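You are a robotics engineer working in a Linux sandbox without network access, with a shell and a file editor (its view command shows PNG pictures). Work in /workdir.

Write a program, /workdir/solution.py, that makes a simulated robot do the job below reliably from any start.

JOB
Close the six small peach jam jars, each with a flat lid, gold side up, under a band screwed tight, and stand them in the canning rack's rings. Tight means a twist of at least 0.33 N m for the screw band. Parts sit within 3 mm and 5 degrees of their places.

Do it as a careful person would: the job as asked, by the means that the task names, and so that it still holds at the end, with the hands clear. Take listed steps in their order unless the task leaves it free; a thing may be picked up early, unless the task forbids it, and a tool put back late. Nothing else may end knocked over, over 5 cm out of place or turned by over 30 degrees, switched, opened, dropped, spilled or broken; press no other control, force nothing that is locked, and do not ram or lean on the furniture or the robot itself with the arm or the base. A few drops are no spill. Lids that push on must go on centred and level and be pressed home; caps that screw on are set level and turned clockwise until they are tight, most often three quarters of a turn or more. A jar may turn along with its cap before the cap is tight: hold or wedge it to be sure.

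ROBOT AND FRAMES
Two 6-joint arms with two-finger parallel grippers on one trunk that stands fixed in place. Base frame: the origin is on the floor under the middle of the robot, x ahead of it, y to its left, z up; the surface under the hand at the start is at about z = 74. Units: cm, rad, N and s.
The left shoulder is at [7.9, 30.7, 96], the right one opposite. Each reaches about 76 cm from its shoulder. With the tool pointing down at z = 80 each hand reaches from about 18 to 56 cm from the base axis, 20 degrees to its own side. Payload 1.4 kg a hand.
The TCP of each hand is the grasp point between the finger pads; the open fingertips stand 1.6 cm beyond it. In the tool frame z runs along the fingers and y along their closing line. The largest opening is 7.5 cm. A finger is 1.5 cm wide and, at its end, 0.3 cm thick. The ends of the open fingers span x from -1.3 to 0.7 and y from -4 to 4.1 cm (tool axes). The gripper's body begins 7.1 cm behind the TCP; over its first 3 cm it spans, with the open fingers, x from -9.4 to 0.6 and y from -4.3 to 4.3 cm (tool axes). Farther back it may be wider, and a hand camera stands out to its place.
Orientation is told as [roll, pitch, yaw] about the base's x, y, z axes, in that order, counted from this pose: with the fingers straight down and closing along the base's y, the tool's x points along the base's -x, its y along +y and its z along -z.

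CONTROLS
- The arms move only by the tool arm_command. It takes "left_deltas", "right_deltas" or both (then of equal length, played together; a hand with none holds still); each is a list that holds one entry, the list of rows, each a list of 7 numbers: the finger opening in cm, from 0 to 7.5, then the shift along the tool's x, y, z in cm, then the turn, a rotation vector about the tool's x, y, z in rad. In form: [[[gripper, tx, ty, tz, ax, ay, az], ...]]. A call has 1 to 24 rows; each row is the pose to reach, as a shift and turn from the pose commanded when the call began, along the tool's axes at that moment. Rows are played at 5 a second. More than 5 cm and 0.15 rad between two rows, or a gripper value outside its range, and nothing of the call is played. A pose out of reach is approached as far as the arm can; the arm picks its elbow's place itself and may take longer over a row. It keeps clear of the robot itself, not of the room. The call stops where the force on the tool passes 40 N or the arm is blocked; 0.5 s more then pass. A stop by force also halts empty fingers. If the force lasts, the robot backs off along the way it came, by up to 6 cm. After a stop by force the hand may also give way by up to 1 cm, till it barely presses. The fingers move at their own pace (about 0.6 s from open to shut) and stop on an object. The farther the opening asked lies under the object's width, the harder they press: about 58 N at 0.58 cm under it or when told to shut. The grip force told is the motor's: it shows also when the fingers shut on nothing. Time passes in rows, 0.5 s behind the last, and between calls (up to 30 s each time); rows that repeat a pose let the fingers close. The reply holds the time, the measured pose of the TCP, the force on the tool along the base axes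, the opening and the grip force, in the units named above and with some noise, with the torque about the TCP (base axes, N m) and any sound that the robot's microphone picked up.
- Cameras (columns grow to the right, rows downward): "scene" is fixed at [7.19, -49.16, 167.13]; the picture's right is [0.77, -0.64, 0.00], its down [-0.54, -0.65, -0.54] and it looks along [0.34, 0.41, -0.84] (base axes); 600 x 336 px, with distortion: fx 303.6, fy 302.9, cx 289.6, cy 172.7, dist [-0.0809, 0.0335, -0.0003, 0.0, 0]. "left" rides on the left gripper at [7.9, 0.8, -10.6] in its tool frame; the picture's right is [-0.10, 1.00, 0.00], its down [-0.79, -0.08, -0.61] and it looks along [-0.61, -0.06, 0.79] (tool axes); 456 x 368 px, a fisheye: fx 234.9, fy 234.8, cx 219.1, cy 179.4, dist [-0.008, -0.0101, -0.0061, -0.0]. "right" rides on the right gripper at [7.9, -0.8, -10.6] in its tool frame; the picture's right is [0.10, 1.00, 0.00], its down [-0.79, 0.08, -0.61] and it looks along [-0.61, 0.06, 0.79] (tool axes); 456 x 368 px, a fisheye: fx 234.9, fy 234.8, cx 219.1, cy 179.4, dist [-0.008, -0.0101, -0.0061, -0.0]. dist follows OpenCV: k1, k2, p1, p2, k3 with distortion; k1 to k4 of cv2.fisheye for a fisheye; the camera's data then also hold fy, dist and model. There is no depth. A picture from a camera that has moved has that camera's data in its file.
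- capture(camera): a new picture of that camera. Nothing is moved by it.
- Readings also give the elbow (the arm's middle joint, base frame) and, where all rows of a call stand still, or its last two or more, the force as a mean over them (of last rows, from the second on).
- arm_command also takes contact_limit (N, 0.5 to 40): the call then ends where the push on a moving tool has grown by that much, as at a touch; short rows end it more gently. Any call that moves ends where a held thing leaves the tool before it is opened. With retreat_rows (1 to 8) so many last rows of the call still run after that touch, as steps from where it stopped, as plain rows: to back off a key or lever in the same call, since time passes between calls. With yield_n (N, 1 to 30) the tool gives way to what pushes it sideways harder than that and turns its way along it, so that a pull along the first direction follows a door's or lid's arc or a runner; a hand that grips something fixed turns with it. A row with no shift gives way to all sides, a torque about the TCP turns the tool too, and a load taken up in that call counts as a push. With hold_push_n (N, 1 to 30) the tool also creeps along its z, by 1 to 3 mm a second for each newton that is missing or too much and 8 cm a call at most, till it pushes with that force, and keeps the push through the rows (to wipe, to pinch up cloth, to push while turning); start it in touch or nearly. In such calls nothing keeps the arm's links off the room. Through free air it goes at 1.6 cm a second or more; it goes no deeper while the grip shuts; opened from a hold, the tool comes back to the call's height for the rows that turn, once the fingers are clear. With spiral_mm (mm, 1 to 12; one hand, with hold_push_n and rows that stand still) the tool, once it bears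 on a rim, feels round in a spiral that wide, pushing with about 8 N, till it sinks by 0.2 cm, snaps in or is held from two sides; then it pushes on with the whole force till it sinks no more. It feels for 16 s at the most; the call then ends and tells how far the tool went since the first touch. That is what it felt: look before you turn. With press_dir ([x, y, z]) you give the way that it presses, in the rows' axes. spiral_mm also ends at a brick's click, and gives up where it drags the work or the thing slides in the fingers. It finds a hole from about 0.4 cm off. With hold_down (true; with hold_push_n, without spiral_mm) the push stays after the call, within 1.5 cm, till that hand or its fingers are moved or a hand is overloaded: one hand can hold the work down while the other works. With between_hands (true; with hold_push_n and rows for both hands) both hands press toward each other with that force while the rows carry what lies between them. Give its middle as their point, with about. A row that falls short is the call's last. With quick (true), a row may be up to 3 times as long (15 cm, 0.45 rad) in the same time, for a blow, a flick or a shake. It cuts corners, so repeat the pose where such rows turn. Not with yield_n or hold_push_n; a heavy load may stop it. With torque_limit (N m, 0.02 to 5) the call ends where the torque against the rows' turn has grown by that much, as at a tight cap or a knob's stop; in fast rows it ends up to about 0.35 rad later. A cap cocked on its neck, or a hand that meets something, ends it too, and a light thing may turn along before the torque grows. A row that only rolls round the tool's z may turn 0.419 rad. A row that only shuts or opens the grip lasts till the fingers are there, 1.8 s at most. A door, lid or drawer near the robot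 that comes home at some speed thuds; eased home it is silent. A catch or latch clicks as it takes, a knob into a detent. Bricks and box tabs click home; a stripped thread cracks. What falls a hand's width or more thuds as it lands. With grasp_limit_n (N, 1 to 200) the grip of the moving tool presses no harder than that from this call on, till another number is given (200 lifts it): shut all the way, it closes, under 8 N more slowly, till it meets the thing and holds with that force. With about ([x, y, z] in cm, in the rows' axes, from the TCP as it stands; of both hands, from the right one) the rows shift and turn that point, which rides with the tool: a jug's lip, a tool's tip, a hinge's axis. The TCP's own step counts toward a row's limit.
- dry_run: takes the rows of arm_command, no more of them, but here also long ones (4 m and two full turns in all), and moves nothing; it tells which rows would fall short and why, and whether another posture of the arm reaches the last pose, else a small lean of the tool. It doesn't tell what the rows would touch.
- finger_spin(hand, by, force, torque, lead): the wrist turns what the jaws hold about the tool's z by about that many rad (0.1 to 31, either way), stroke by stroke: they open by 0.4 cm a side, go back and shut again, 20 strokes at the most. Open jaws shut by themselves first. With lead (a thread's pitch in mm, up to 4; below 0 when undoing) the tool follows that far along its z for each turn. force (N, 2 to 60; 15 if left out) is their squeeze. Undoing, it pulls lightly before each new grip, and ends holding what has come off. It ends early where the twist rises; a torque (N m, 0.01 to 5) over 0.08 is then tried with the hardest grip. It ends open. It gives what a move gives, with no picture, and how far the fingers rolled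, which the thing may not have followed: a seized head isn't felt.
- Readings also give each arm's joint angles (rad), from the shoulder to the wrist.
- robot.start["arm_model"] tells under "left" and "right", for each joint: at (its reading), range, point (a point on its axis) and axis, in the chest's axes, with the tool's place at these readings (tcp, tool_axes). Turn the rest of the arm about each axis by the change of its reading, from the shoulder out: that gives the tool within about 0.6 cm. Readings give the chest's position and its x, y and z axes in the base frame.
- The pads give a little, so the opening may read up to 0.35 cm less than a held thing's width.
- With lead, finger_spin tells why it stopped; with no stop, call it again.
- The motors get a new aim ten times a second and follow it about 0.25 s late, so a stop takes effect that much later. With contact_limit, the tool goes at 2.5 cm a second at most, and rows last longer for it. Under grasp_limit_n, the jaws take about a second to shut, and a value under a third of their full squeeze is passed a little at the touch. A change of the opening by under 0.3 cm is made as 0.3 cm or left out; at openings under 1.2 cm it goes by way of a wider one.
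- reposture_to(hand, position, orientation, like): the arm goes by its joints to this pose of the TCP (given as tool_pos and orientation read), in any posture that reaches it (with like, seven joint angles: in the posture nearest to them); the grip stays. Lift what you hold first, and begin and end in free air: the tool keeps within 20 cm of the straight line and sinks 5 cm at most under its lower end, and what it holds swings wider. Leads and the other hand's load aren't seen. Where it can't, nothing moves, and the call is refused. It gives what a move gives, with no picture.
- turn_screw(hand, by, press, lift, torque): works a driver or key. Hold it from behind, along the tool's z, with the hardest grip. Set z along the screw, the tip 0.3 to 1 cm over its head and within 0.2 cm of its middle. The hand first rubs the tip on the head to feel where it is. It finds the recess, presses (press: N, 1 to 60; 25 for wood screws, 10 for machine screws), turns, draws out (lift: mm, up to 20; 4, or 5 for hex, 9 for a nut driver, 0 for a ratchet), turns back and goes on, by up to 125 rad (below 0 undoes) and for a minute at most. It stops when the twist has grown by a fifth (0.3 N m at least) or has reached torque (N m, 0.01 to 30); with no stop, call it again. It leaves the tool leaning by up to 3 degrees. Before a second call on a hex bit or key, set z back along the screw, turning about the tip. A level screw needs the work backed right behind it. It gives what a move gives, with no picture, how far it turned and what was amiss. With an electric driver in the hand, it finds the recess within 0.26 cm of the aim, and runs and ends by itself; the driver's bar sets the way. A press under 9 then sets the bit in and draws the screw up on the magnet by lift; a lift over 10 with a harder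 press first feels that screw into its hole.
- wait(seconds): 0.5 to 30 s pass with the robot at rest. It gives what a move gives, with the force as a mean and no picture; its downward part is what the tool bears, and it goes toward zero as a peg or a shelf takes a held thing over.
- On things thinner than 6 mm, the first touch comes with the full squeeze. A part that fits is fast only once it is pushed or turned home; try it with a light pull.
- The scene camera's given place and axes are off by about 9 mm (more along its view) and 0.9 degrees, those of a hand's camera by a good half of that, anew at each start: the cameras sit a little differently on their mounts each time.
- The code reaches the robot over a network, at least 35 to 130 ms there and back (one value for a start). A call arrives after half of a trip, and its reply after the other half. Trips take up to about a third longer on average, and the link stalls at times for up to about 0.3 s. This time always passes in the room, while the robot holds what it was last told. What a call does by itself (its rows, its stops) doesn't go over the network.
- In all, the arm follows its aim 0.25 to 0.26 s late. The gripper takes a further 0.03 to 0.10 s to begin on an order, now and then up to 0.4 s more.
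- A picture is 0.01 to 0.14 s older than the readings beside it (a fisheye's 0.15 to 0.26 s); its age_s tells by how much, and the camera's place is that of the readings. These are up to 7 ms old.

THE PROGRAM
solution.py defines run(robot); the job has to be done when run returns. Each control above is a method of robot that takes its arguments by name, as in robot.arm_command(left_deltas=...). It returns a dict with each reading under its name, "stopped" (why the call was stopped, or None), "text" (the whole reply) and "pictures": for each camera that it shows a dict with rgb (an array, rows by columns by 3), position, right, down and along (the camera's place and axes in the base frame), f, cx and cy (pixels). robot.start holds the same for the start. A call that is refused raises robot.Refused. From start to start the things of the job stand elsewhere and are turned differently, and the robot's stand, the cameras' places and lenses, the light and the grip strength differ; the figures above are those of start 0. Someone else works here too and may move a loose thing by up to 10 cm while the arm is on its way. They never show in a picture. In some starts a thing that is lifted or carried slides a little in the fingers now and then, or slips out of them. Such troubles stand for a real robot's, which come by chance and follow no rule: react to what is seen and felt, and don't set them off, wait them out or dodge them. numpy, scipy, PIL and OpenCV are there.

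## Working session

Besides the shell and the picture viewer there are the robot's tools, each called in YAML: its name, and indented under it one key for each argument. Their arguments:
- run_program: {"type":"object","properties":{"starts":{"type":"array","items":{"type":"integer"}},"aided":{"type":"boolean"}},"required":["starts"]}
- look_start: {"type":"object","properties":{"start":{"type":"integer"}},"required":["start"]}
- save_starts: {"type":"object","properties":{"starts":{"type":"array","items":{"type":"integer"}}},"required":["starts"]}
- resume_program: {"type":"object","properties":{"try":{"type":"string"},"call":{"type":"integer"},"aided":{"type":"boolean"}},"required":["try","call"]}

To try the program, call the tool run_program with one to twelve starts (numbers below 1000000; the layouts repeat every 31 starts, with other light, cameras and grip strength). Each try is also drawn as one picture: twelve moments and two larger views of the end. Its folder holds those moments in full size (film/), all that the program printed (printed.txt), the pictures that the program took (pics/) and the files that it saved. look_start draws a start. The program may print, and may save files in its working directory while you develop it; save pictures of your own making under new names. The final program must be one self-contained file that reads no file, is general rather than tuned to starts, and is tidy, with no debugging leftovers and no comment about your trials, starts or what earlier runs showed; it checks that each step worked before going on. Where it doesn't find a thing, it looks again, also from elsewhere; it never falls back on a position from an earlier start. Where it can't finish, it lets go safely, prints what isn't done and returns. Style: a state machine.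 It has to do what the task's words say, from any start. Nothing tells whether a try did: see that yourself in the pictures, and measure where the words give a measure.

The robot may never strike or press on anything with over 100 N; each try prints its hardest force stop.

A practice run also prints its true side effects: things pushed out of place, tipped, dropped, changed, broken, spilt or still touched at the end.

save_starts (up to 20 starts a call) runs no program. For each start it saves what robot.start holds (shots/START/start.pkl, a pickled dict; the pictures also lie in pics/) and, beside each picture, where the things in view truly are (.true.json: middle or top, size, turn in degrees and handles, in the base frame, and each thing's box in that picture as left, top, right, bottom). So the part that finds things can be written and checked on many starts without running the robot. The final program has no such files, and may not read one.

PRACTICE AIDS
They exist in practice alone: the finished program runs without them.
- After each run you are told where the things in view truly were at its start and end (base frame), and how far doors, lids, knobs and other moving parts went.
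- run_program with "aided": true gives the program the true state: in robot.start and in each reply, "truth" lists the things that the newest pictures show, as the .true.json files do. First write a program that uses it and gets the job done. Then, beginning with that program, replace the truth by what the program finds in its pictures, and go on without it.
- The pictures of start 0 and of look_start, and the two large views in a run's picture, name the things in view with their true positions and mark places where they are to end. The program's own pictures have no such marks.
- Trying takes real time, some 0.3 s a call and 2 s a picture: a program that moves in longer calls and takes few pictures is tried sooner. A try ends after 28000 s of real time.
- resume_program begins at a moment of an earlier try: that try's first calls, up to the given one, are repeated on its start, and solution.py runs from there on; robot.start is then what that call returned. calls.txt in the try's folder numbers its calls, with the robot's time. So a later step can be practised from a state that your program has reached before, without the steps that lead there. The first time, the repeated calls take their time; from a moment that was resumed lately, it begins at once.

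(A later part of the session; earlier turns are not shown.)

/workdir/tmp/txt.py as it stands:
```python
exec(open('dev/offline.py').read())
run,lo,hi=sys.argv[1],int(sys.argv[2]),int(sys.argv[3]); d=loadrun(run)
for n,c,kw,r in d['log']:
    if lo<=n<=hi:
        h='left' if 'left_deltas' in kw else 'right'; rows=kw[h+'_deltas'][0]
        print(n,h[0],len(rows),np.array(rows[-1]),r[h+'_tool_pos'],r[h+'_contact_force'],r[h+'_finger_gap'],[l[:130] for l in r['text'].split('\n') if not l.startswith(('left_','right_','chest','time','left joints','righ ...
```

```bash
cd /workdir && awk -F'[: \\[\\]]+' '{n=$1==""?$2:$1; if(n+0>0)m=n+0} m>=921 && m<=1012' runs/029_start13/trace.txt | cut -c1-170; python3 tmp/txt.py 029_start13 978 992 | cut -c1-150; python3 tmp/txt.py 029_start13 1001 1008 | cut -c1-150
```

```text
   928 release [42.3   7.34 74.55] ring[ 0.04 -0.12 -0.  ] F[ 0.9 -0.8  1.3] M[ 0.12 -0.01  0.04] w7.19
930 CHECK_IN_RING 
   932 locate BAND_ON_JAR d[-0.17 -0.04 -0.09] s0.84/1.00 true-est [-0.01  0.05  0.04] t0
   932 measure_ BAND_ON_JAR d[-0.05  0.02 -0.  ] s0.82/1.00 true-est [ 0.03  0.02 -0.05] t0
   932 rack_shift [ 0.05 -0.19  0.  ]
   932 OFF [-0.22  0.04 -0.  ] true-est [-0.14 -0.12 -0.05] t0
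932 CENTRE_IN_RING 
   934 locate BAND_ON_JAR d[ 0.03 -0.05 -0.05] s0.84/1.00 true-est [-0.05  0.1  -0.  ] t0
   937 last_loo BAND_ON_JAR d[0.08 0.09 0.01] s0.82/1.00 true-est [-0.13  0.01 -0.01] t0
   943 grasp  [42.21  7.28 74.51] F[ 0.3 -0.7  0.2] M[-0.02  0.06  0.  ] w7.18
   969 release [42.3   7.47 74.52] ring[ 0.05  0.   -0.03] F[-0.4 -0.3 -0.4] M[-0.03  0.09  0.  ] w7.18
971 CHECK_IN_RING 
   973 locate BAND_ON_JAR d[ 0.06  0.07 -0.08] s0.80/1.00 true-est [-0.04  0.1   0.03] t0
   973 measure_ BAND_ON_JAR d[-0.03  0.03 -0.  ] s0.77/1.00 true-est [-0.01  0.07 -0.05] t0
   973 rack_shift [ 0.08 -0.18  0.  ]
   973 OFF [-0.    0.29 -0.  ] true-est [ 0.07  0.18 -0.05] t0
973 CENTRE_IN_RING 
   975 locate BAND_ON_JAR d[ 0.05 -0.08 -0.11] s0.82/1.00 true-est [-0.09  0.19  0.06] t0
   978 last_loo BAND_ON_JAR d[0.   0.1  0.09] s0.88/1.00 true-est [-0.09  0.09 -0.04] t0
   983 grasp  [42.42  7.56 74.54] F[ 0.9  0.3 -0.2] M[ 0.05 -0.03 -0.02] w7.16
   986 TOUCH lower [-1.01  0.01 -0.97] F[0.5 0.6 3.1] M[-0.12  0.06 -0.01] w7.09
centre_in_ring: something is in the way of the closed jar, or it has slid in the fingers
987 RECOVER 
   990 rack_shift [ 0.11 -0.11  0.  ]
   995 TOUCH lower [-1.57 -0.02 -0.85] F[-0.2 -0.2  4.3] M[ 0.15 -0.06  0.01] w7.09
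   998 TOUCH lower [-1.34  0.03 -0.81] F[ 0.  -0.4  7.6] M[ 0.17 -0.19 -0.05] w7.09
   1001 TOUCH lower [-1.16  0.04 -0.82] F[ 2.2 -1.8 13.2] M[ 0.26 -0.23 -0.05] w7.09
   1004 TOUCH lower [-0.84  0.01 -0.79] F[ 2.9 -1.5 17. ] M[ 0.25 -0.26 -0.05] w7.09
   1006 release [43.04  7.19 76.03] ring[ 0.78 -0.27  1.48] F[ 2.2 -1.9 21.1] M[ 0.16 -0.27 -0.05] w7.09
  [1007] stopped: stopped in row 1 (left hand): the force on the tool passed its limit at 59 N (the readings are from after the stop); the commanded pose is now the measu
recover: stopped in row 1 (left hand): the force on the tool passed its limit at 59 N (the readings are from after the stop); the commanded pose is now the measured one
1007 RECOVER 
   1008 release [38.97  9.3  72.75]  F[-1.  -0.1 -0.4] M[-0.01 -0.01  0.02] w7.5
979 l 4 [ 7.5   0.01  0.08 -0.05  0.    0.   -0.  ] [42.19, 6.92, 86.66] [-0.1, 1.1, 0.5] 7.5 
980 l 6 [ 7.5   0.28  0.05  0.92  0.    0.   -0.  ] [42.15, 6.95, 85.8] [-0.1, 0.7, -0.5] 7.5 
981 l 8 [ 7.5   2.99  0.09  1.6  -0.   -0.01 -0.  ] [40.16, 8.22, 83.08] [0.4, 0.0, 0.4] 7.5 
982 l 4 [ 7.5   0.01 -0.05 -0.41 -0.   -0.01 -0.  ] [39.99, 8.31, 83.44] [2.0, -0.7, 0.0] 7.5 
983 l 2 [0. 0. 0. 0. 0. 0. 0.] [39.91, 8.34, 83.44] [0.9, 0.3, -0.2] 7.16 
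984 l 7 [ 0.   -1.86 -0.36 -1.85  0.   -0.04  0.  ] [40.64, 7.66, 85.42] [1.3, -0.4, -1.5] 7.09 
985 l 6 [ 0.    0.99 -0.02  0.41 -0.    0.04  0.  ] [40.59, 7.64, 85.38] [-0.4, 0.4, 0.0] 7.09 
986 l 7 [ 0.    1.17  0.04  1.01 -0.    0.04 -0.  ] [40.62, 7.64, 85.32] [0.5, 0.6, 3.1] 7.09 
987 l 6 [ 0.   -0.48 -0.03 -1.44  0.   -0.    0.  ] [40.33, 7.82, 85.57] [-0.4, 0.5, -2.8] 7.09 
988 l 7 [ 0.   -0.6  -0.03 -1.93 -0.   -0.    0.  ] [39.69, 8.27, 86.41] [0.5, -0.2, -4.2] 7.09 
989 l 3 [ 0.   -0.64  0.16 -0.98 -0.   -0.04 -0.  ] [39.6, 8.46, 87.16] [0.4, -0.5, -4.8] 7.09 
991 l 4 [ 0.   -0.59  0.03  0.43 -0.   -0.03 -0.  ] [39.89, 8.26, 86.99] [0.9, 0.2, -4.4] 7.09 
992 l 4 [ 0.   -0.22  0.05  0.18  0.   -0.01  0.  ] [40.08, 8.2, 87.03] [0.7, 0.2, -4.0] 7.09 
1001 l 6 [ 0.    1.2  -0.04  0.22  0.    0.05 -0.01] [40.9, 7.74, 85.22] [2.2, -1.8, 13.2] 7.09 
1002 l 6 [ 0.    1.59  0.08  0.98 -0.    0.05 -0.  ] [40.81, 7.78, 85.12] [0.8, -2.0, 16.5] 7.09 
1003 l 6 [ 0.   -0.37 -0.09 -0.42  0.   -0.01 -0.01] [40.82, 7.77, 85.14] [0.8, -2.0, 16.0] 7.09 
1004 l 6 [ 0.    1.03 -0.02  0.25  0.    0.04 -0.01] [40.62, 7.87, 85.1] [2.9, -1.5, 17.0] 7.09 
1005 l 6 [ 0.    1.56  0.08  0.97 -0.    0.05 -0.  ] [40.39, 8.05, 84.91] [2.2, -1.9, 21.1] 7.09 
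1007 l 2 [7.5 0.  0.  0.  0.  0.  0. ] [37.45, 9.47, 81.76] [-1.0, -0.1, -0.4] 7.5 ['stops so far: 1, the hardest at 59 N', 'stopped in row 1 (left ha
```

```bash
cd /workdir; wc -l src/*.py; cat dev/cfg.json; ls runs | tail -3; tar czf bak/$(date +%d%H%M).tgz src dev tmp/*.py
```

```text
   204 src/a_geometry.py
   276 src/b_vision.py
   297 src/c_arm.py
   232 src/d_things.py
   379 src/e_plan.py
   121 src/f_survey.py
   378 src/g_skills.py
   127 src/h_choose.py
   246 src/i_job.py
  2260 total
{"resume":["029_start12",398],"state":"decide","script":"s_slip.py","max_setbacks":0,"v":{"n":12}}
042_start12
043_start12
044_start12
```

```bash
cd /workdir; cat src/g_skills.py
```

```text
# ---------------------------------------------------------------- handling the things

TWIST = 0.56            # N m as the wrists read it, which leaves a margin for their friction
VICE_LEAN, VICE_TIP = np.pi / 2, 1.3


def locate(scene, arm, thing, axes=(), distance=20.0):
    """Measure a thing's place from close by, from several sides if need be; returns the picture that told."""
    cameras = []
    for view in scene.viewpoints(arm, thing, distance, axes):
        camera = apply(view, arm.mount[:3, 3])
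        if any(np.linalg.norm(camera - other) < 7.0 for other in cameras) or not try_to_go(scene, arm, view):
            continue
        picture = arm.look()
        fit = fit_shape(picture, thing.kind.shape, upright(scene.standing(thing.place)), reach=12.0, height=0.15)
        painted = paint_share(picture, thing.kind, fit.place) or 0.0
        if fit.support > 0.6 and fit.seen > 0.6 and painted > 0.4 and gap(fit.place, thing.place) < 1.5:
            thing.place = fit.place
            return picture
        cameras.append(camera)
        if len(cameras) == 3:
            break
    raise Setback(f"the {thing.kind.name} is not where it was")


def last_look(picture, thing):
    """Make sure from just above that the thing is still in its place; returns that place as it now appears."""
    fit = fit_shape(picture, thing.kind.shape, upright(thing.place), reach=12.0, height=0.2)
    if fit.support > 0.55 and gap(fit.place, thing.place) < 0.9:
        return fit.place
    place = find_jam(picture, thing.place) if thing.kind in JARS else fit.place if fit.support > 0.4 else None
    if place is None or gap(place, thing.place) > 0.8:
        raise Setback(f"the {thing.kind.name} has moved")
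    return place


def check_hold(arm, picture):
    """Measure how a held lid or band sits in the fingers, in which it may have slid or tipped."""
    hold, shape = arm.hold, arm.hold.thing.kind.shape
    expected = picture.tool @ hold.in_tool
    fit = fit_shape(picture, shape, expected, reach=10.0, height=0.12)
    if fit.support < 0.6:
        starts = (raised(turned(expected, rot(tip * picture.tool[:3, 1])), slide)
                  for slide, tip in product((0.0, -0.3, -0.6), (0.0, -0.1, 0.1, -0.2, 0.2)))
        slid = max((fit_shape(picture, shape, start, 12.0, 0.2, 0.05) for start in starts), key=lambda fit: fit.support)
        fit = slid if slid.support > fit.support + 0.12 else fit
    if fit.support < 0.4:
        raise Setback(f"the {hold.thing.kind.name} does not sit well in the fingers")
    hold.in_tool = inverse(picture.tool) @ fit.pose


def check_width(arm, kind):
    if abs(arm.width - (2 * kind.radius - 0.2)) > 0.4:
        raise Setback(f"the {arm.name} hand does not hold the {kind.name}")


def reach_round(arm, goal, lead, depth):
    """Lower the open hand in front of a thing and draw it back round it; tells whether the way was free."""
    brink = raised(shifted(goal, lead), depth + 0.4)
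    arm.move(brink, 0.6)
    arm.settle(brink, [0.4, 0.08, 0.3])
    free = arm.descend(raised(brink, -1.0) if lead.any() else goal, 1.4)
    if free:
        arm.settle(goal, [0.2, 0.15, 0.12], tries=5)
    return not arm.touches or arm.pose[2, 3] < goal[2, 3] + 0.25


def grasp(scene, arm, hold, swing):
    """Come down on a thing and grip it where it stands."""
    thing, kind = hold.thing, hold.thing.kind
    locate(scene, arm, thing, axes=[hold.pose(arm, thing.place, swing)[:3, :3]])
    lead = scene.lead(arm, hold, swing)
    hover = shifted(hold.pose(arm, thing.place, swing), lead + kind.hover * Z)
    go(scene, arm, hover)
    for _ in range(3):
        arm.settle(hover, [0.3, 0.15, 0.3])
        thing.place = last_look(arm.look(), thing)
        if reach_round(arm, hold.pose(arm, thing.place, swing), lead, kind.height - kind.tip):
            break
        arm.relax()
        arm.rise(hover[2, 3] - arm.pose[2, 3])
    else:
        raise Setback(f"the {arm.name} hand has met something")
    arm.grip(0.0, kind.squeeze)
    check_width(arm, kind)
    hold.in_tool[:3, 3] = apply(inverse(arm.pose), thing.place) * [1, 0, 1]
    hold.origin = thing.place, swing
    arm.hold = hold


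def lift(scene, arm):
    hold = arm.hold
    arm.move(scene.lifted(arm, hold, *hold.origin), load=hold.thing.kind.weight)
    check_width(arm, hold.thing.kind)
    if not arm.unburdened:
        return
    if hold.thing.kind is not BANDED_JAR:
        raise Setback("the jar has slid down in the fingers")
    jar, (place, swing) = hold.thing, hold.origin
    jar.kind, hold.thing = LIDDED_JAR, Thing(SCREW_BAND, place + THREAD_START * Z)
    hold.in_tool, hold.origin = hold.in_tool @ upright(THREAD_START * Z), (hold.thing.place, swing)
    scene.things.append(hold.thing)
    arm.load = 0.0
    raise Setback("the band has not taken the jar's thread")


def take(scene, arm, hold, swing):
    """Grip a thing and lift it; a jar at arm's length is lifted only as it is carried off."""
    grasp(scene, arm, hold, swing)
    if arm.can_halt(arm.pose, hold):
        lift(scene, arm)
    if hold.thing.kind not in JARS:
        check_hold(arm, arm.look())


def let_go(arm, height):
    arm.grip(OPEN)
    arm.hold, arm.load = None, 0.0
    arm.rise(height)


def lower(arm, place, swing, within):
    """Stand the held thing this near its place, let that bear the weight only then, and withdraw."""
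    hold, kind = arm.hold, arm.hold.thing.kind
    goal = hold.pose(arm, place, swing)
    for attempt in range(4):
        if attempt:
            arm.move(raised(goal, 0.9), load=kind.weight)
        if arm.descend(raised(goal, 0.6), 1.0):
            arm.settle(raised(goal, 0.6), [within, 0.7 * within, 0.25])
            arm.descend(goal, 0.35)
        if arm.pose[2, 3] - goal[2, 3] > hold.slid + 1.2:
            hold.slid = arm.pose[2, 3] - goal[2, 3]
            arm.rise(1.5)
            raise Setback(f"something is in the way of the {kind.name}, or it has slid in the fingers")
        arm.play([raised(arm.pose, -0.1)] * 6, load=0.0)
        if gap(arm.held_pose[:3, 3], place) < within:
            break
    hold.thing.place, hold.thing.off = np.r_[arm.held_pose[:2, 3], place[2]], None
    let_go(arm, kind.hover)


def set_down(scene, arm, place, swing):
    hold = arm.hold
    go(scene, arm, scene.lifted(arm, hold, place, swing))
    check_width(arm, hold.thing.kind)
    if scene.ring_at(place) is None:
        return lower(arm, place, swing, 0.5)
    picture = arm.look()
    if is_astray(scene.rack, rack_holes(picture)):
        raise Setback("the rack has moved")
    shift = rack_shift(picture, scene.rack, place)
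    place = place if shift is None else place + shift
    arm.settle(raised(hold.pose(arm, place, swing), scene.lift(place) - 0.6), [0.12, 0.12, 0.3])
    lower(arm, place, swing, 0.1)


def nudge(scene, arm, hold, swing, shift):
    """Move a thing a little way where it stands."""
    grasp(scene, arm, hold, swing)
    place = hold.thing.place + shift
    arm.move(raised(hold.pose(arm, place, swing), 1.0), speed=0.5, load=hold.thing.kind.weight)
    lower(arm, place, swing, 0.1)


def measure_in_ring(scene, arm, jar):
    """How far a jar stands off its ring's middle, measured against the holes round it."""
    picture = locate(scene, arm, jar, distance=25.0)
    ring = scene.ring_at(jar.place)
    if ring is None:
        raise Setback("the jar does not stand in a ring")
    place = fit_shape(picture, jar.kind.shape, upright(scene.standing(jar.place)), height=0.01).place
    shift = rack_shift(picture, scene.rack, ring)
    return (place - ring - (0.0 if shift is None else shift)) * [1, 1, 0]


def hover_over(scene, arm, jar, height, swing):
    """Bring the held lid or band exactly over a jar, with its foot this high over the jar's."""
    hold = arm.hold
    check_hold(arm, locate(scene, arm, jar, axes=[hold.pose(arm, jar.place, swing)[:3, :3]]))
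    go(scene, arm, hold.pose(arm, jar.place + (height + 1.0) * Z, swing))
    arm.settle(hold.pose(arm, jar.place + height * Z, swing), [0.08, 0.05, 0.15], tries=6)


def press_down(arm):
    """Press with the held thing where it is; returns the height that its foot comes to."""
    arm.play([arm.pose] * 3, push=np.array([0.5, 1.0, 1.0]) * PRESS)
    return arm.held_pose[2, 3]


def lay_lid(scene, arm, jar, swing):
    """Lay the held lid on the jar, without the fingertips bearing on its rim."""
    hold = arm.hold
    hover_over(scene, arm, jar, LID_SEAT + 1.0, swing)
    seen = find_jam(arm.look(), jar.place)
    if seen is not None and gap(seen, jar.place) > 0.7:
        raise Setback("the jar has moved")
    goal = hold.pose(arm, jar.place + (LID_SEAT + 0.3) * Z, swing)
    arm.descend(goal, 0.4)
    arm.settle(goal, [0.1, 0.1, 0.12], tries=3)
    hold.thing.place = jar.place + LID_SEAT * Z
    jar.kind = LIDDED_JAR
    let_go(arm, 3.0)


def centre_lid(scene, arm, lid, jar):
    """A lid settles in the middle of the rim; one that has stayed on its edge is moved there.

    The fingers take it across the way it is off, where it stands out over the jar's neck on both sides."""
    for _ in range(4):
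        locate(scene, arm, lid)
        shift, hold = (jar.place - lid.place) * [1, 1, 0], Hold(lid, 0.0)
        along = np.arctan2(shift[1], shift[0]) - arm.chain.heading_to(lid.place)
        swings = scene.swings(arm, hold, lid.place)
        if np.linalg.norm(shift) < 0.25 or not swings:
            break
        nudge(scene, arm, hold, min(swings, key=lambda swing: abs(np.sin(swing - along)) + 0.05 * abs(swing)), shift)
    jar.place[:2] = lid.place[:2]


def seat_band(scene, arm, jar, swing):
    """Set the held band level over the lid, down on the jar's thread."""
    hold = arm.hold
    for _ in range(3):
        hover_over(scene, arm, jar, LIDDED_JAR.height + 0.4, swing)
        arm.descend(hold.pose(arm, jar.place + THREAD_START * Z, swing), 0.4)
        if abs(press_down(arm) - jar.place[2] - THREAD_START) < 0.35:
            return
        arm.relax()
        arm.rise(2.5)
    raise Setback("the band does not go over the lid")


def along_thread(arm, start, swings):
    """The poses that turn the held band through these swings, about its own axis and down its thread."""
    return raised(arm.hold.pose(arm, start, swings), (swings - swings[0]) * THREAD_PITCH / (2 * np.pi))


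def turn_band(arm, stroke):
    """Turn the held band on to the thread of the standing jar, which is pressed on the table meanwhile."""
    swings = np.linspace(stroke[0], stroke[-1], int((stroke[0] - stroke[-1]) / 0.12) + 2)
    poses = along_thread(arm, arm.held_pose[:3, 3], swings)
    arm.play([*poses[1:], poses[-1]], push=PRESS, twist=0.05)
    arm.relax()


def vice_poses(arm, jar, place, swing):
    """The poses by which a level hand comes to a jar in the air: its entry, its halt and its grip."""
    grip = Hold(jar, VICE_LEAN, VICE_TIP).pose(arm, place, swing)
    back = -grip[..., :3, 2]
    entry = shifted(Hold(jar, VICE_LEAN - 0.25, VICE_TIP).pose(arm, place, swing), 15.0 * back + 2.0 * Z)
    return np.stack([entry, shifted(grip, 5.5 * back), grip], axis=-3)


def plan_meeting(scene, turner, holder, jar):
    """Where one hand can hold the jar by its band in the air and the other by its body."""
    places = np.array(list(product(np.arange(22.0, 49.0, 2.0), np.arange(-46.0, -6.0, 2.0), TABLE + np.array([12, 14, 16.5]))))
    swings = np.array([0.0, 0.15, -0.15, 0.3, -0.3])
    costs = (gap(places, jar.place) / 4 + np.abs(holder.chain.distance_to(places) - 62) + 2 * places[:, 2]
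             + np.abs(turner.chain.distance_to(places) - 28) + 3 * np.maximum(scene.front - places[:, 0], 0))
    for place in places[np.argsort(costs)]:
        good = scene.allows(holder, vice_poses(holder, jar, place, swings), jar, margin=1.0)
        stroke = scene.stroke(turner, turner.hold, place, jar) if good.any() else []
        if len(stroke) >= 16:
            return place, swings[good][0], stroke
    raise Setback("the hands find no place to meet")


def grip_jar_body(holder, jar, place, swing):
    """Close the level hand, from its halt, round the jar that the other hand holds out."""
    holder.settle(vice_poses(holder, jar, place, swing)[1], [0.25, 0.12, 0.3])
    place = find_jam(holder.look(), place)
    if place is None:
        raise Setback("the jar does not hang from its band")
    _, halt, grip = vice_poses(holder, jar, place, swing)
    holder.settle(halt, [0.25, 0.08, 0.3])
    for share in (0.35, 0.7, 1.0):
        holder.move(between(halt, grip, share), 0.8)
        if holder.touches:
            raise Setback(f"the {holder.name} hand has met something")
    holder.settle(grip, [0.2, 0.15, 0.2])
    holder.grip(0.0)
    check_width(holder, OPEN_JAR)


def twist_band(turner, holder, stroke):
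    """Turn the band on the held jar till it is tight or the stroke ends; tells whether it is tight."""
    poses = along_thread(turner, turner.held_pose[:3, 3], np.arange(stroke[0], stroke[-1] - 0.05, -0.03))
    if not turner.play(poses[2:-6:2], torque_limit=0.25):
        return False
    tight = False
    for pose in poses[np.argmin(np.linalg.norm(poses[:, :3, :3] - turner.pose[:3, :3], axis=(1, 2))) + 1:]:
        turner.play([pose] * 3, push=0.0)
        tight = (turner.reading("wrist_torque")[2] - holder.reading("wrist_torque")[2]) / 2 > TWIST
        if tight:
            break
    turner.relax()
    return tight


def tighten(scene, turner, holder):
    """Screw the band tight in the air: one hand turns it while the other holds the jar."""
    jar = turner.hold.thing
    place, swing, stroke = plan_meeting(scene, turner, holder, jar)
    entry, halt, _ = vice_poses(holder, jar, place, swing)
    start = turner.hold.pose(turner, place, stroke[0])
    for _ in range(4):
        go(scene, turner, start)
        turner.settle(start, 0.15)
        if is_home(holder):
            with scene.keeping_out(place, 11.0, TABLE + 60):
                go(scene, holder, entry)
        holder.move(halt, speed=2.0)
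        try:
            grip_jar_body(holder, jar, place, swing)
            if twist_band(turner, holder, stroke):
                jar.kind = CLOSED_JAR
        finally:
            holder.grip(OPEN)
            holder.move(halt)
            holder.move(entry, speed=2.0)
        if jar.kind is CLOSED_JAR:
            break
    with scene.keeping_out(place, 11.0, TABLE + 60):
        go_home(scene, holder)
    if jar.kind is not CLOSED_JAR:
        raise Setback("the band does not get tight")


def rising_poses(jar, turn, lean, drag):
    """The tool's poses that take a fallen jar by its top and swing it up over the edge of its foot."""
    axis, height = jar.fallen[:3, 2], jar.kind.height - 0.8
    heading, angles = np.arctan2(axis[1], axis[0]), np.linspace(np.arcsin(axis[2]), np.pi / 2, 24)
    arc = (height + 3.3j) * np.exp(1j * angles) + drag * np.minimum(np.linspace(0, 2, 24), 1)
    way = np.outer((arc - arc[0]).real, about("z", heading)[:, 0]) + np.outer((arc - arc[0]).imag, Z)
    R = tool_axes(heading + turn, lean)
    return frame(R, apply(jar.fallen, height * Z) + way - R @ HOLD)


def stand_up(scene, arm, jar, grip):
    """Stand a fallen jar on its foot. The grip is light, so that the jar can pivot between the pads."""
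    def look_from(view):
        go(scene, arm, view)
        arm.settle(view, [0.3, 0.15, 0.3])
        merit, pose = fit_fallen(arm.look(), jar, jar.fallen)
        if merit < 0.4:
            raise Setback("the fallen jar is not where it was")
        lay_down(jar, pose)
        return rising_poses(jar, *grip)

    poses = look_from(next(scene.viewpoints(arm, jar, 22.0, rising_poses(jar, *grip)[:1, :3, :3]), None))
    poses = look_from(raised(poses[0], 6.5))
    if not reach_round(arm, poses[0], np.zeros(3), 4.6):
        raise Setback(f"the {arm.name} hand has met something")
    arm.grip(0.0, 8)
    for part, load in zip(np.split(poses, 6), np.linspace(jar.kind.weight / 2, 0.0, 6)):
        if arm.width < 5.5:
            raise Setback(f"the {arm.name} hand does not hold the fallen jar")
        arm.play([*part, part[-1]], load=load)
    jar.fallen, jar.place = None, np.r_[apply(arm.pose, HOLD)[:2], TABLE]
    let_go(arm, 4.0)


def put_back(scene, arm, skip=0):
    """Set the held thing down where it was taken, or else on a free spot near there."""
    hold, (origin, _) = arm.hold, arm.hold.origin
    if hold.thing.kind not in JARS:
        hold.in_tool = Hold(hold.thing, hold.lean).in_tool      # the table levels it if it has tipped
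    places, spare = scene.spots(hold.thing)
    own = [] if hold.thing.kind is SCREW_BAND and origin[2] > BOARD else [origin]
    for place in [*own, *best_apart(places, gap(places, origin) - 2 * np.minimum(spare, 4.0), 40)][skip:]:
        for swing in scene.swings(arm, hold, place)[:3]:
            goal = scene.lifted(arm, hold, place, swing)
            if arm.can_halt(goal, hold) and scene.route(arm, arm.pose, goal, hold) is not None:
                return set_down(scene, arm, place, swing)
    raise Setback(f"there is no place for the {hold.thing.kind.name}")
```

```bash
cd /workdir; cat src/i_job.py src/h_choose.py
```

```text
# ---------------------------------------------------------------- the job

PATIENCE = 25           # setbacks before the job is given up


class Job:
    """The state machine: each state is a method that does one step and returns the next state."""

    def __init__(self, robot):
        link = Link(robot)
        self.arms = self.left, self.right = [Arm(link, name) for name in ("left", "right")]
        self.scene = Scene()
        self.planner = Planner(self.scene, *self.arms)
        self.calibrated = False
        self.jar = self.move = None     # what the present step is about
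        self.involved = []
        self.surveyed = False           # nothing has been touched since the last survey
        self.setbacks = 0
        self.recoveries = 0             # tries at the present recovery

    def run(self):
        state = self.calibrate
        while state is not None:
            try:
                state = state()
            except Setback as setback:
                print(f"{state.__name__}: {setback}")
                self.setbacks += 1
                for thing in self.involved:
                    thing.troubles += 1
                self.involved = []
                state = self.recover if self.calibrated else self.calibrate
                if self.setbacks >= PATIENCE + 3:
                    state = self.give_up

    def calibrate(self):
        scene = self.scene
        with scene.keeping_out(*TABLE_SPACE):
            for arm in self.arms:
                go_home(scene, arm)
            scene.rack = calibrate_arms(scene, self.arms)
            scene.ledge = measure_ledge(scene, self.arms)
        self.calibrated = True
        return self.survey

    def survey(self):
        """Look over the table; if something is missing, look again from other sides."""
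        scene, known, pictures, sightings = self.scene, self.scene.things + self.scene.lost, [], []
        for arm in self.arms:
            go_home(scene, arm)
        for sweep in range(3):
            with scene.keeping_out(*TABLE_SPACE):
                fresh = [picture for arm in self.arms for picture in overview(scene, arm, sweep)]
            pictures += fresh
            sightings += [sighting for picture in fresh for sighting in sight_things(picture)]
            self.check_rack(pictures)
            scene.update(known, find_things(pictures, sightings))
            for jar in list(scene.lost):
                pose = find_fallen(pictures, jar, scene.of(*JARS))
                if pose is not None:
                    lay_down(jar, pose)
                    scene.lost.remove(jar)
                    scene.things = [thing for thing in scene.things if gap(thing.place, jar.place) > 5.0] + [jar]
            if scene.complete:
                break
        self.surveyed = True
        return self.decide

    def check_rack(self, pictures):
        views = [holes for holes in map(rack_holes, pictures) if len(holes)]
        if views and np.mean([is_astray(self.scene.rack, holes) for holes in views]) > 0.6:
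            rack = find_rack(views)
            if rack is not None:
                self.scene.rack = rack

    def decide(self):
        """Choose the next step: the jar that is furthest on comes first."""
        jars = [jar for jar in self.scene.of(*JARS) if not (jar.kind is CLOSED_JAR and jar.centred)]
        jars.sort(key=lambda jar: (jar.troubles // 4, jar.fallen is None, -JARS.index(jar.kind),
                                   self.right.chain.distance_to(jar.place)))
        if not jars:
            return self.finish if self.surveyed else self.survey
        for foresight, self.jar in product((True, False), jars):
            for state, self.move in self.steps_for(self.jar, foresight):
                if self.move:
                    self.surveyed = False
                    return state
        return self.give_up if self.surveyed else self.survey

    def steps_for(self, jar, foresight):
        """The states that would bring a jar on, the best first, each with its move if one is found."""
        planner = self.planner
        if jar.fallen is not None:
            yield self.raise_jar, planner.to_foot(jar)
        elif jar.kind is CLOSED_JAR and self.scene.ring_at(jar.place) is not None:
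            yield self.check_in_ring if jar.off is None else self.centre_in_ring, planner.to_ring(jar)
        elif jar.kind is CLOSED_JAR:
            yield self.shift, planner.free_shut_in(self.scene.of(*JARS[:3], FLAT_LID, SCREW_BAND))
            yield self.stand_in_rack, planner.to_ring(jar)
            yield self.shift, planner.bring_out([jar], planner.to_ring)
        elif not planner.work_stroke(jar):
            yield self.shift, planner.bring_jar(jar, foresight)
            if not foresight:
                yield self.shift, planner.bring_out([jar], lambda _: planner.bring_jar(jar, False))
        elif jar.kind is OPEN_JAR:
            yield self.put_lid, planner.lid_onto(jar)
            yield self.shift, planner.bring_jar(jar, True)
        elif jar.kind is LIDDED_JAR:
            yield self.put_band, planner.band_onto(jar)
            bands = planner.by_ease(SCREW_BAND)
            yield self.shift, planner.bring_out(bands, lambda band: planner.band_onto(jar, [band]))
            if not any(map(planner.is_at_hand, bands)):
                yield self.shift, planner.bring_out(bands, planner.is_at_hand)
            yield self.put_band, planner.band_anyhow(jar)
            yield self.shift, planner.bring_out(bands, lambda _: planner.band_anyhow(jar))
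        else:
            yield self.regrip_band, Move(self.right, Hold(jar, 0.0), planner.work_stroke(jar)[0], jar.place, 0.0)

    def begin(self, arm, *things):
        self.involved = list(things)
        for other in self.arms:
            if other is not arm:
                go_home(self.scene, other)

    def shift(self):
        """Move a thing to a better place on the table."""
        move = self.move
        self.begin(move.arm, move.hold.thing)
        take(self.scene, move.arm, move.hold, move.pick)
        set_down(self.scene, move.arm, move.place, move.drop)
        return self.decide

    def put_lid(self):
        move = self.move
        self.begin(move.arm, move.hold.thing, self.jar)
        take(self.scene, move.arm, move.hold, move.pick)
        lay_lid(self.scene, move.arm, self.jar, move.drop)
        centre_lid(self.scene, move.arm, move.hold.thing, self.jar)
        self.scene.things.remove(move.hold.thing)
        return self.decide

    def put_band(self):
        move, jar = self.move, self.jar
        arm, hold = move.arm, move.hold
        self.begin(arm, hold.thing, jar)
        take(self.scene, arm, hold, move.pick)
        seat_band(self.scene, arm, jar, move.drop)
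        self.scene.things.remove(hold.thing)
        jar.kind = BANDED_JAR
        if arm is self.right and hold.lean == 0.0 and move.drop in self.planner.work_stroke(jar)[:4]:
            hold.thing, hold.origin = jar, (jar.place, move.drop)
            hold.in_tool = hold.in_tool @ upright(-THREAD_START * Z)
            return self.start_thread
        arm.relax()
        let_go(arm, 3.0)
        return self.decide

    def regrip_band(self):
        move = self.move
        self.begin(move.arm, self.jar)
        grasp(self.scene, move.arm, move.hold, move.pick)
        press_down(move.arm)
        return self.start_thread

    def start_thread(self):
        """Turn the band as far as one stroke goes, and lift the jar by it."""
        arm, hold = self.right, self.right.hold
        stroke = self.planner.work_stroke(self.jar) or [hold.origin[1]]
        turn_band(arm, [hold.origin[1], stroke[-1]])
        hold.in_tool = hold.in_tool @ upright((self.jar.place[2] - arm.held_pose[2, 3]) * Z)
        hold.origin = arm.held_pose[:3, 3], stroke[-1]
        lift(self.scene, arm)
        return self.screw_tight

    def screw_tight(self):
        tighten(self.scene, self.right, self.left)
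        put_back(self.scene, self.right)
        return self.decide

    def stand_in_rack(self):
        move = self.move
        self.begin(move.arm, self.jar)
        take(self.scene, move.arm, move.hold, move.pick)
        set_down(self.scene, move.arm, move.place, move.drop)
        return self.check_in_ring

    def centre_in_ring(self):
        move = self.move
        self.begin(move.arm, self.jar)
        nudge(self.scene, move.arm, move.hold, move.pick, -self.jar.off)
        return self.check_in_ring

    def check_in_ring(self):
        self.begin(self.move.arm, self.jar)
        self.jar.off = measure_in_ring(self.scene, self.move.arm, self.jar)
        return self.decide

    def raise_jar(self):
        arm, grip = self.move
        self.begin(arm, self.jar)
        stand_up(self.scene, arm, self.jar, grip)
        return self.decide

    def recover(self):
        self.recoveries += 1
        self.clear_hands()
        self.recoveries = 0
        return self.survey if self.setbacks < PATIENCE else self.give_up

    def clear_hands(self):
        """Put back what is held and take the hands away."""
        scene = self.scene
        for arm in self.arms:
            arm.relax()
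            holds = arm.hold is not None and arm.width > 5.5 and not arm.unburdened
            if holds and arm.held_pose[2, 3] > arm.hold.origin[0][2] + 0.8:
                if scene.room(apply(arm.pose, arm.hold.points), arm.hold.thing).min() < 1.0:
                    arm.rise(2.0)
                put_back(scene, arm, skip=self.recoveries - 1)
            elif not is_home(arm):
                if arm.hold is not None:
                    arm.hold.thing.place = np.r_[arm.held_pose[:2, 3], arm.hold.thing.place[2]]
                let_go(arm, 0.0)
                while scene.room(apply(arm.pose, HAND)).min() < 1.5 and arm.pose[2, 3] < CLEAR - 3:
                    arm.rise(2.0)
            go_home(scene, arm)

    def finish(self):
        if len(self.scene.of(*JARS)) < COUNT:
            return self.give_up
        print("All six jars are closed tight and stand in the rack.")
        return None

    def give_up(self):
        for self.recoveries in (1, 2, 3):
            with suppress(Setback):
                self.clear_hands()
                break
        jars = self.scene.of(*JARS)
        print(f"Not done: {COUNT - sum(jar.kind is CLOSED_JAR for jar in jars)} of the jars are not closed tight, "
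              f"{COUNT - sum(jar.centred for jar in jars)} do not stand in the rack.")
        return None


def run(robot):
    Job(robot).run()
# ---------------------------------------------------------------- choosing the next move

class Planner:
    """Finds moves for the two arms. The right hand turns the bands, pointing straight down."""

    def __init__(self, scene, left, right):
        self.scene, self.left, self.right = scene, left, right

    def nearer_first(self, place):
        return sorted((self.left, self.right), key=lambda arm: arm.chain.distance_to(place))

    def by_ease(self, kind):
        return sorted(self.scene.of(kind), key=lambda thing: (thing.troubles, self.right.chain.distance_to(thing.place)))

    def work_stroke(self, jar, margin=0.0):
        """The swings through which a band can be turned on the jar where it stands; none if they are too few."""
        if self.scene.ring_at(jar.place) is not None or self.right.chain.distance_to(jar.place) > 44:
            return []
        hold = Hold(Thing(SCREW_BAND, jar.place), 0.0)
        stroke = self.scene.stroke(self.right, hold, jar.place + THREAD_END * Z, jar, 3.5, push=PRESS, margin=margin)
        return stroke if len(stroke) >= (6 if jar.kind is BANDED_JAR else 14) else []

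    def band_onto(self, jar, bands=None):
        """A move of a band on to the jar with the grip that can go on to turn it, or None."""
        stroke = self.work_stroke(jar)
        for band in bands or self.by_ease(SCREW_BAND):
            hold = Hold(band, 0.0)
            for pick in self.scene.swings(self.right, hold, band.place, bend=0.55)[band.troubles:band.troubles + 3]:
                move = Move(self.right, hold, pick, jar.place + THREAD_START * Z, stroke[0])
                if self.scene.has_route(move):
                    return move
        return None

    def band_anyhow(self, jar):
        return self.band_onto(jar) or self.first_move(self.by_ease(SCREW_BAND), jar.place + THREAD_START * Z)

    def lid_onto(self, jar):
        return self.first_move(self.by_ease(FLAT_LID), jar.place + LID_SEAT * Z)

    def first_move(self, things, place):
        for thing in things:
            for move in self.scene.moves(self.nearer_first(place), thing, [place]):
                return move
        return None

    def is_at_hand(self, thing):
        """Whether the right hand can take the thing in some way."""
        return any(self.scene.swings(self.right, Hold(thing, lean), thing.place) for lean in LEANS)

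    def is_shut_in(self, thing):
        """Whether a full rack would leave no hand the room to take the thing."""
        scene, things = self.scene, self.scene.things
        scene.things = [Thing(CLOSED_JAR, ring) for ring in scene.rings]
        grips = product((self.right, self.left), [Hold(thing, lean) for lean in LEANS])
        free = any(scene.swings(arm, hold, thing.place, margin=0.3) for arm, hold in grips)
        scene.things = things
        return not free

    def free_shut_in(self, others):
        """A move that brings out one of these things if it would be shut in, or None."""
        return self.bring_out(filter(self.is_shut_in, others), lambda thing: not self.is_shut_in(thing))

    def relay(self, thing, cost, usable, wise, count=20):
        """A move of the thing to the cheapest free spot at which it is usable and wise to have it, or None."""
        scene = self.scene

        def holds_at(place, test):
            with scene.supposing(thing, place):
                return test()

        places, spare = scene.spots(thing)
        costs = cost(places, self.left.chain.distance_to(places), self.right.chain.distance_to(places)) - np.minimum(spare, 7.0)
        spots = best_apart(places, np.where(gap(places, thing.place) > 2.5, costs, np.inf), count)
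        moves = scene.moves(self.nearer_first(thing.place), thing, (place for place in spots if holds_at(place, usable)))
        return next((move for move in moves if holds_at(move.place, wise)), None)

    def bring_jar(self, jar, foresight):
        """A move of the jar to where it can be closed; with foresight, only to where nothing then blocks the rest."""
        def cost(places, left, right):
            ease = 0.15 * np.abs(right - 30) + 0.3 * np.maximum(left - 52, 0)
            return np.where((right > 17) & (right < 43), ease, np.inf)

        def wise():
            lid = jar.kind is not OPEN_JAR or self.lid_onto(jar)
            band = jar.kind is BANDED_JAR or self.band_anyhow(jar)
            with self.scene.supposing(jar, jar.place, CLOSED_JAR):
                return lid and band and self.to_ring(jar)

        if not foresight:
            return self.relay(jar, cost, lambda: self.work_stroke(jar), lambda: True)
        return self.relay(jar, cost, lambda: self.work_stroke(jar, margin=0.6), wise)

    def bring_out(self, things, usable):
        """A move of an awkwardly placed thing into the open, to where it is usable, or None."""
        def cost(places, left, right):
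            cramped = np.maximum(self.scene.ledge + 12 - places[:, 0], 0)
            return np.where(np.minimum(left, right) < 55, 0.2 * np.maximum(left, right) + cramped, np.inf)

        moves = (self.relay(thing, cost, lambda: True, lambda: usable(thing), count=60) for thing in things)
        return next(filter(None, moves), None)

    def to_foot(self, jar):
        """An arm and a grip that can stand a fallen jar up, if need be dragging its foot into the open, or None."""
        scene, options = self.scene, []
        for drag, lean, turn in product((0.0, 2.5, 5.0, 7.5), LEANS, (0.0, np.pi)):
            poses = rising_poses(jar, turn, lean, drag)
            place = apply(poses[-1], HOLD)
            spare = min(scene.room(place - np.outer([0, 9], Z), jar, floor=False).min() - 3.6, place[0] - scene.front)
            way = np.vstack([raised(poses[0], [6.5, 3.0]), poses[::3], raised(poses[-1], [0.0, 4.0])])
            for arm in self.nearer_first(jar.place):
                if scene.allows(arm, way[None], jar)[0]:
                    stretch = np.maximum(EASY_BEND - arm.chain.bend(way), 0).max()
                    cost = abs(lean) + 0.1 * drag + 0.1 * turn + 2.5 * stretch + 2 * max(0.5 - spare, 0)
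                    options.append((cost, arm, (turn, lean, drag)))
        return min(options, key=lambda option: option[0])[1:] if options else None

    def to_ring(self, jar):
        """A move of the jar into its ring or else a free one: the far ones first, since the hand comes in low."""
        scene = self.scene
        own = scene.ring_at(jar.place)
        free = [ring for ring in scene.rings if all(gap(ring, other.place) > 6.0 for other in scene.things if other is not jar)]
        for ring in [own] if own is not None else sorted(free, key=lambda ring: -ring[0] - 0.4 * gap(ring, jar.place)):
            for move in scene.moves(self.nearer_first(ring), jar, [ring]):
                return move
        return None
```

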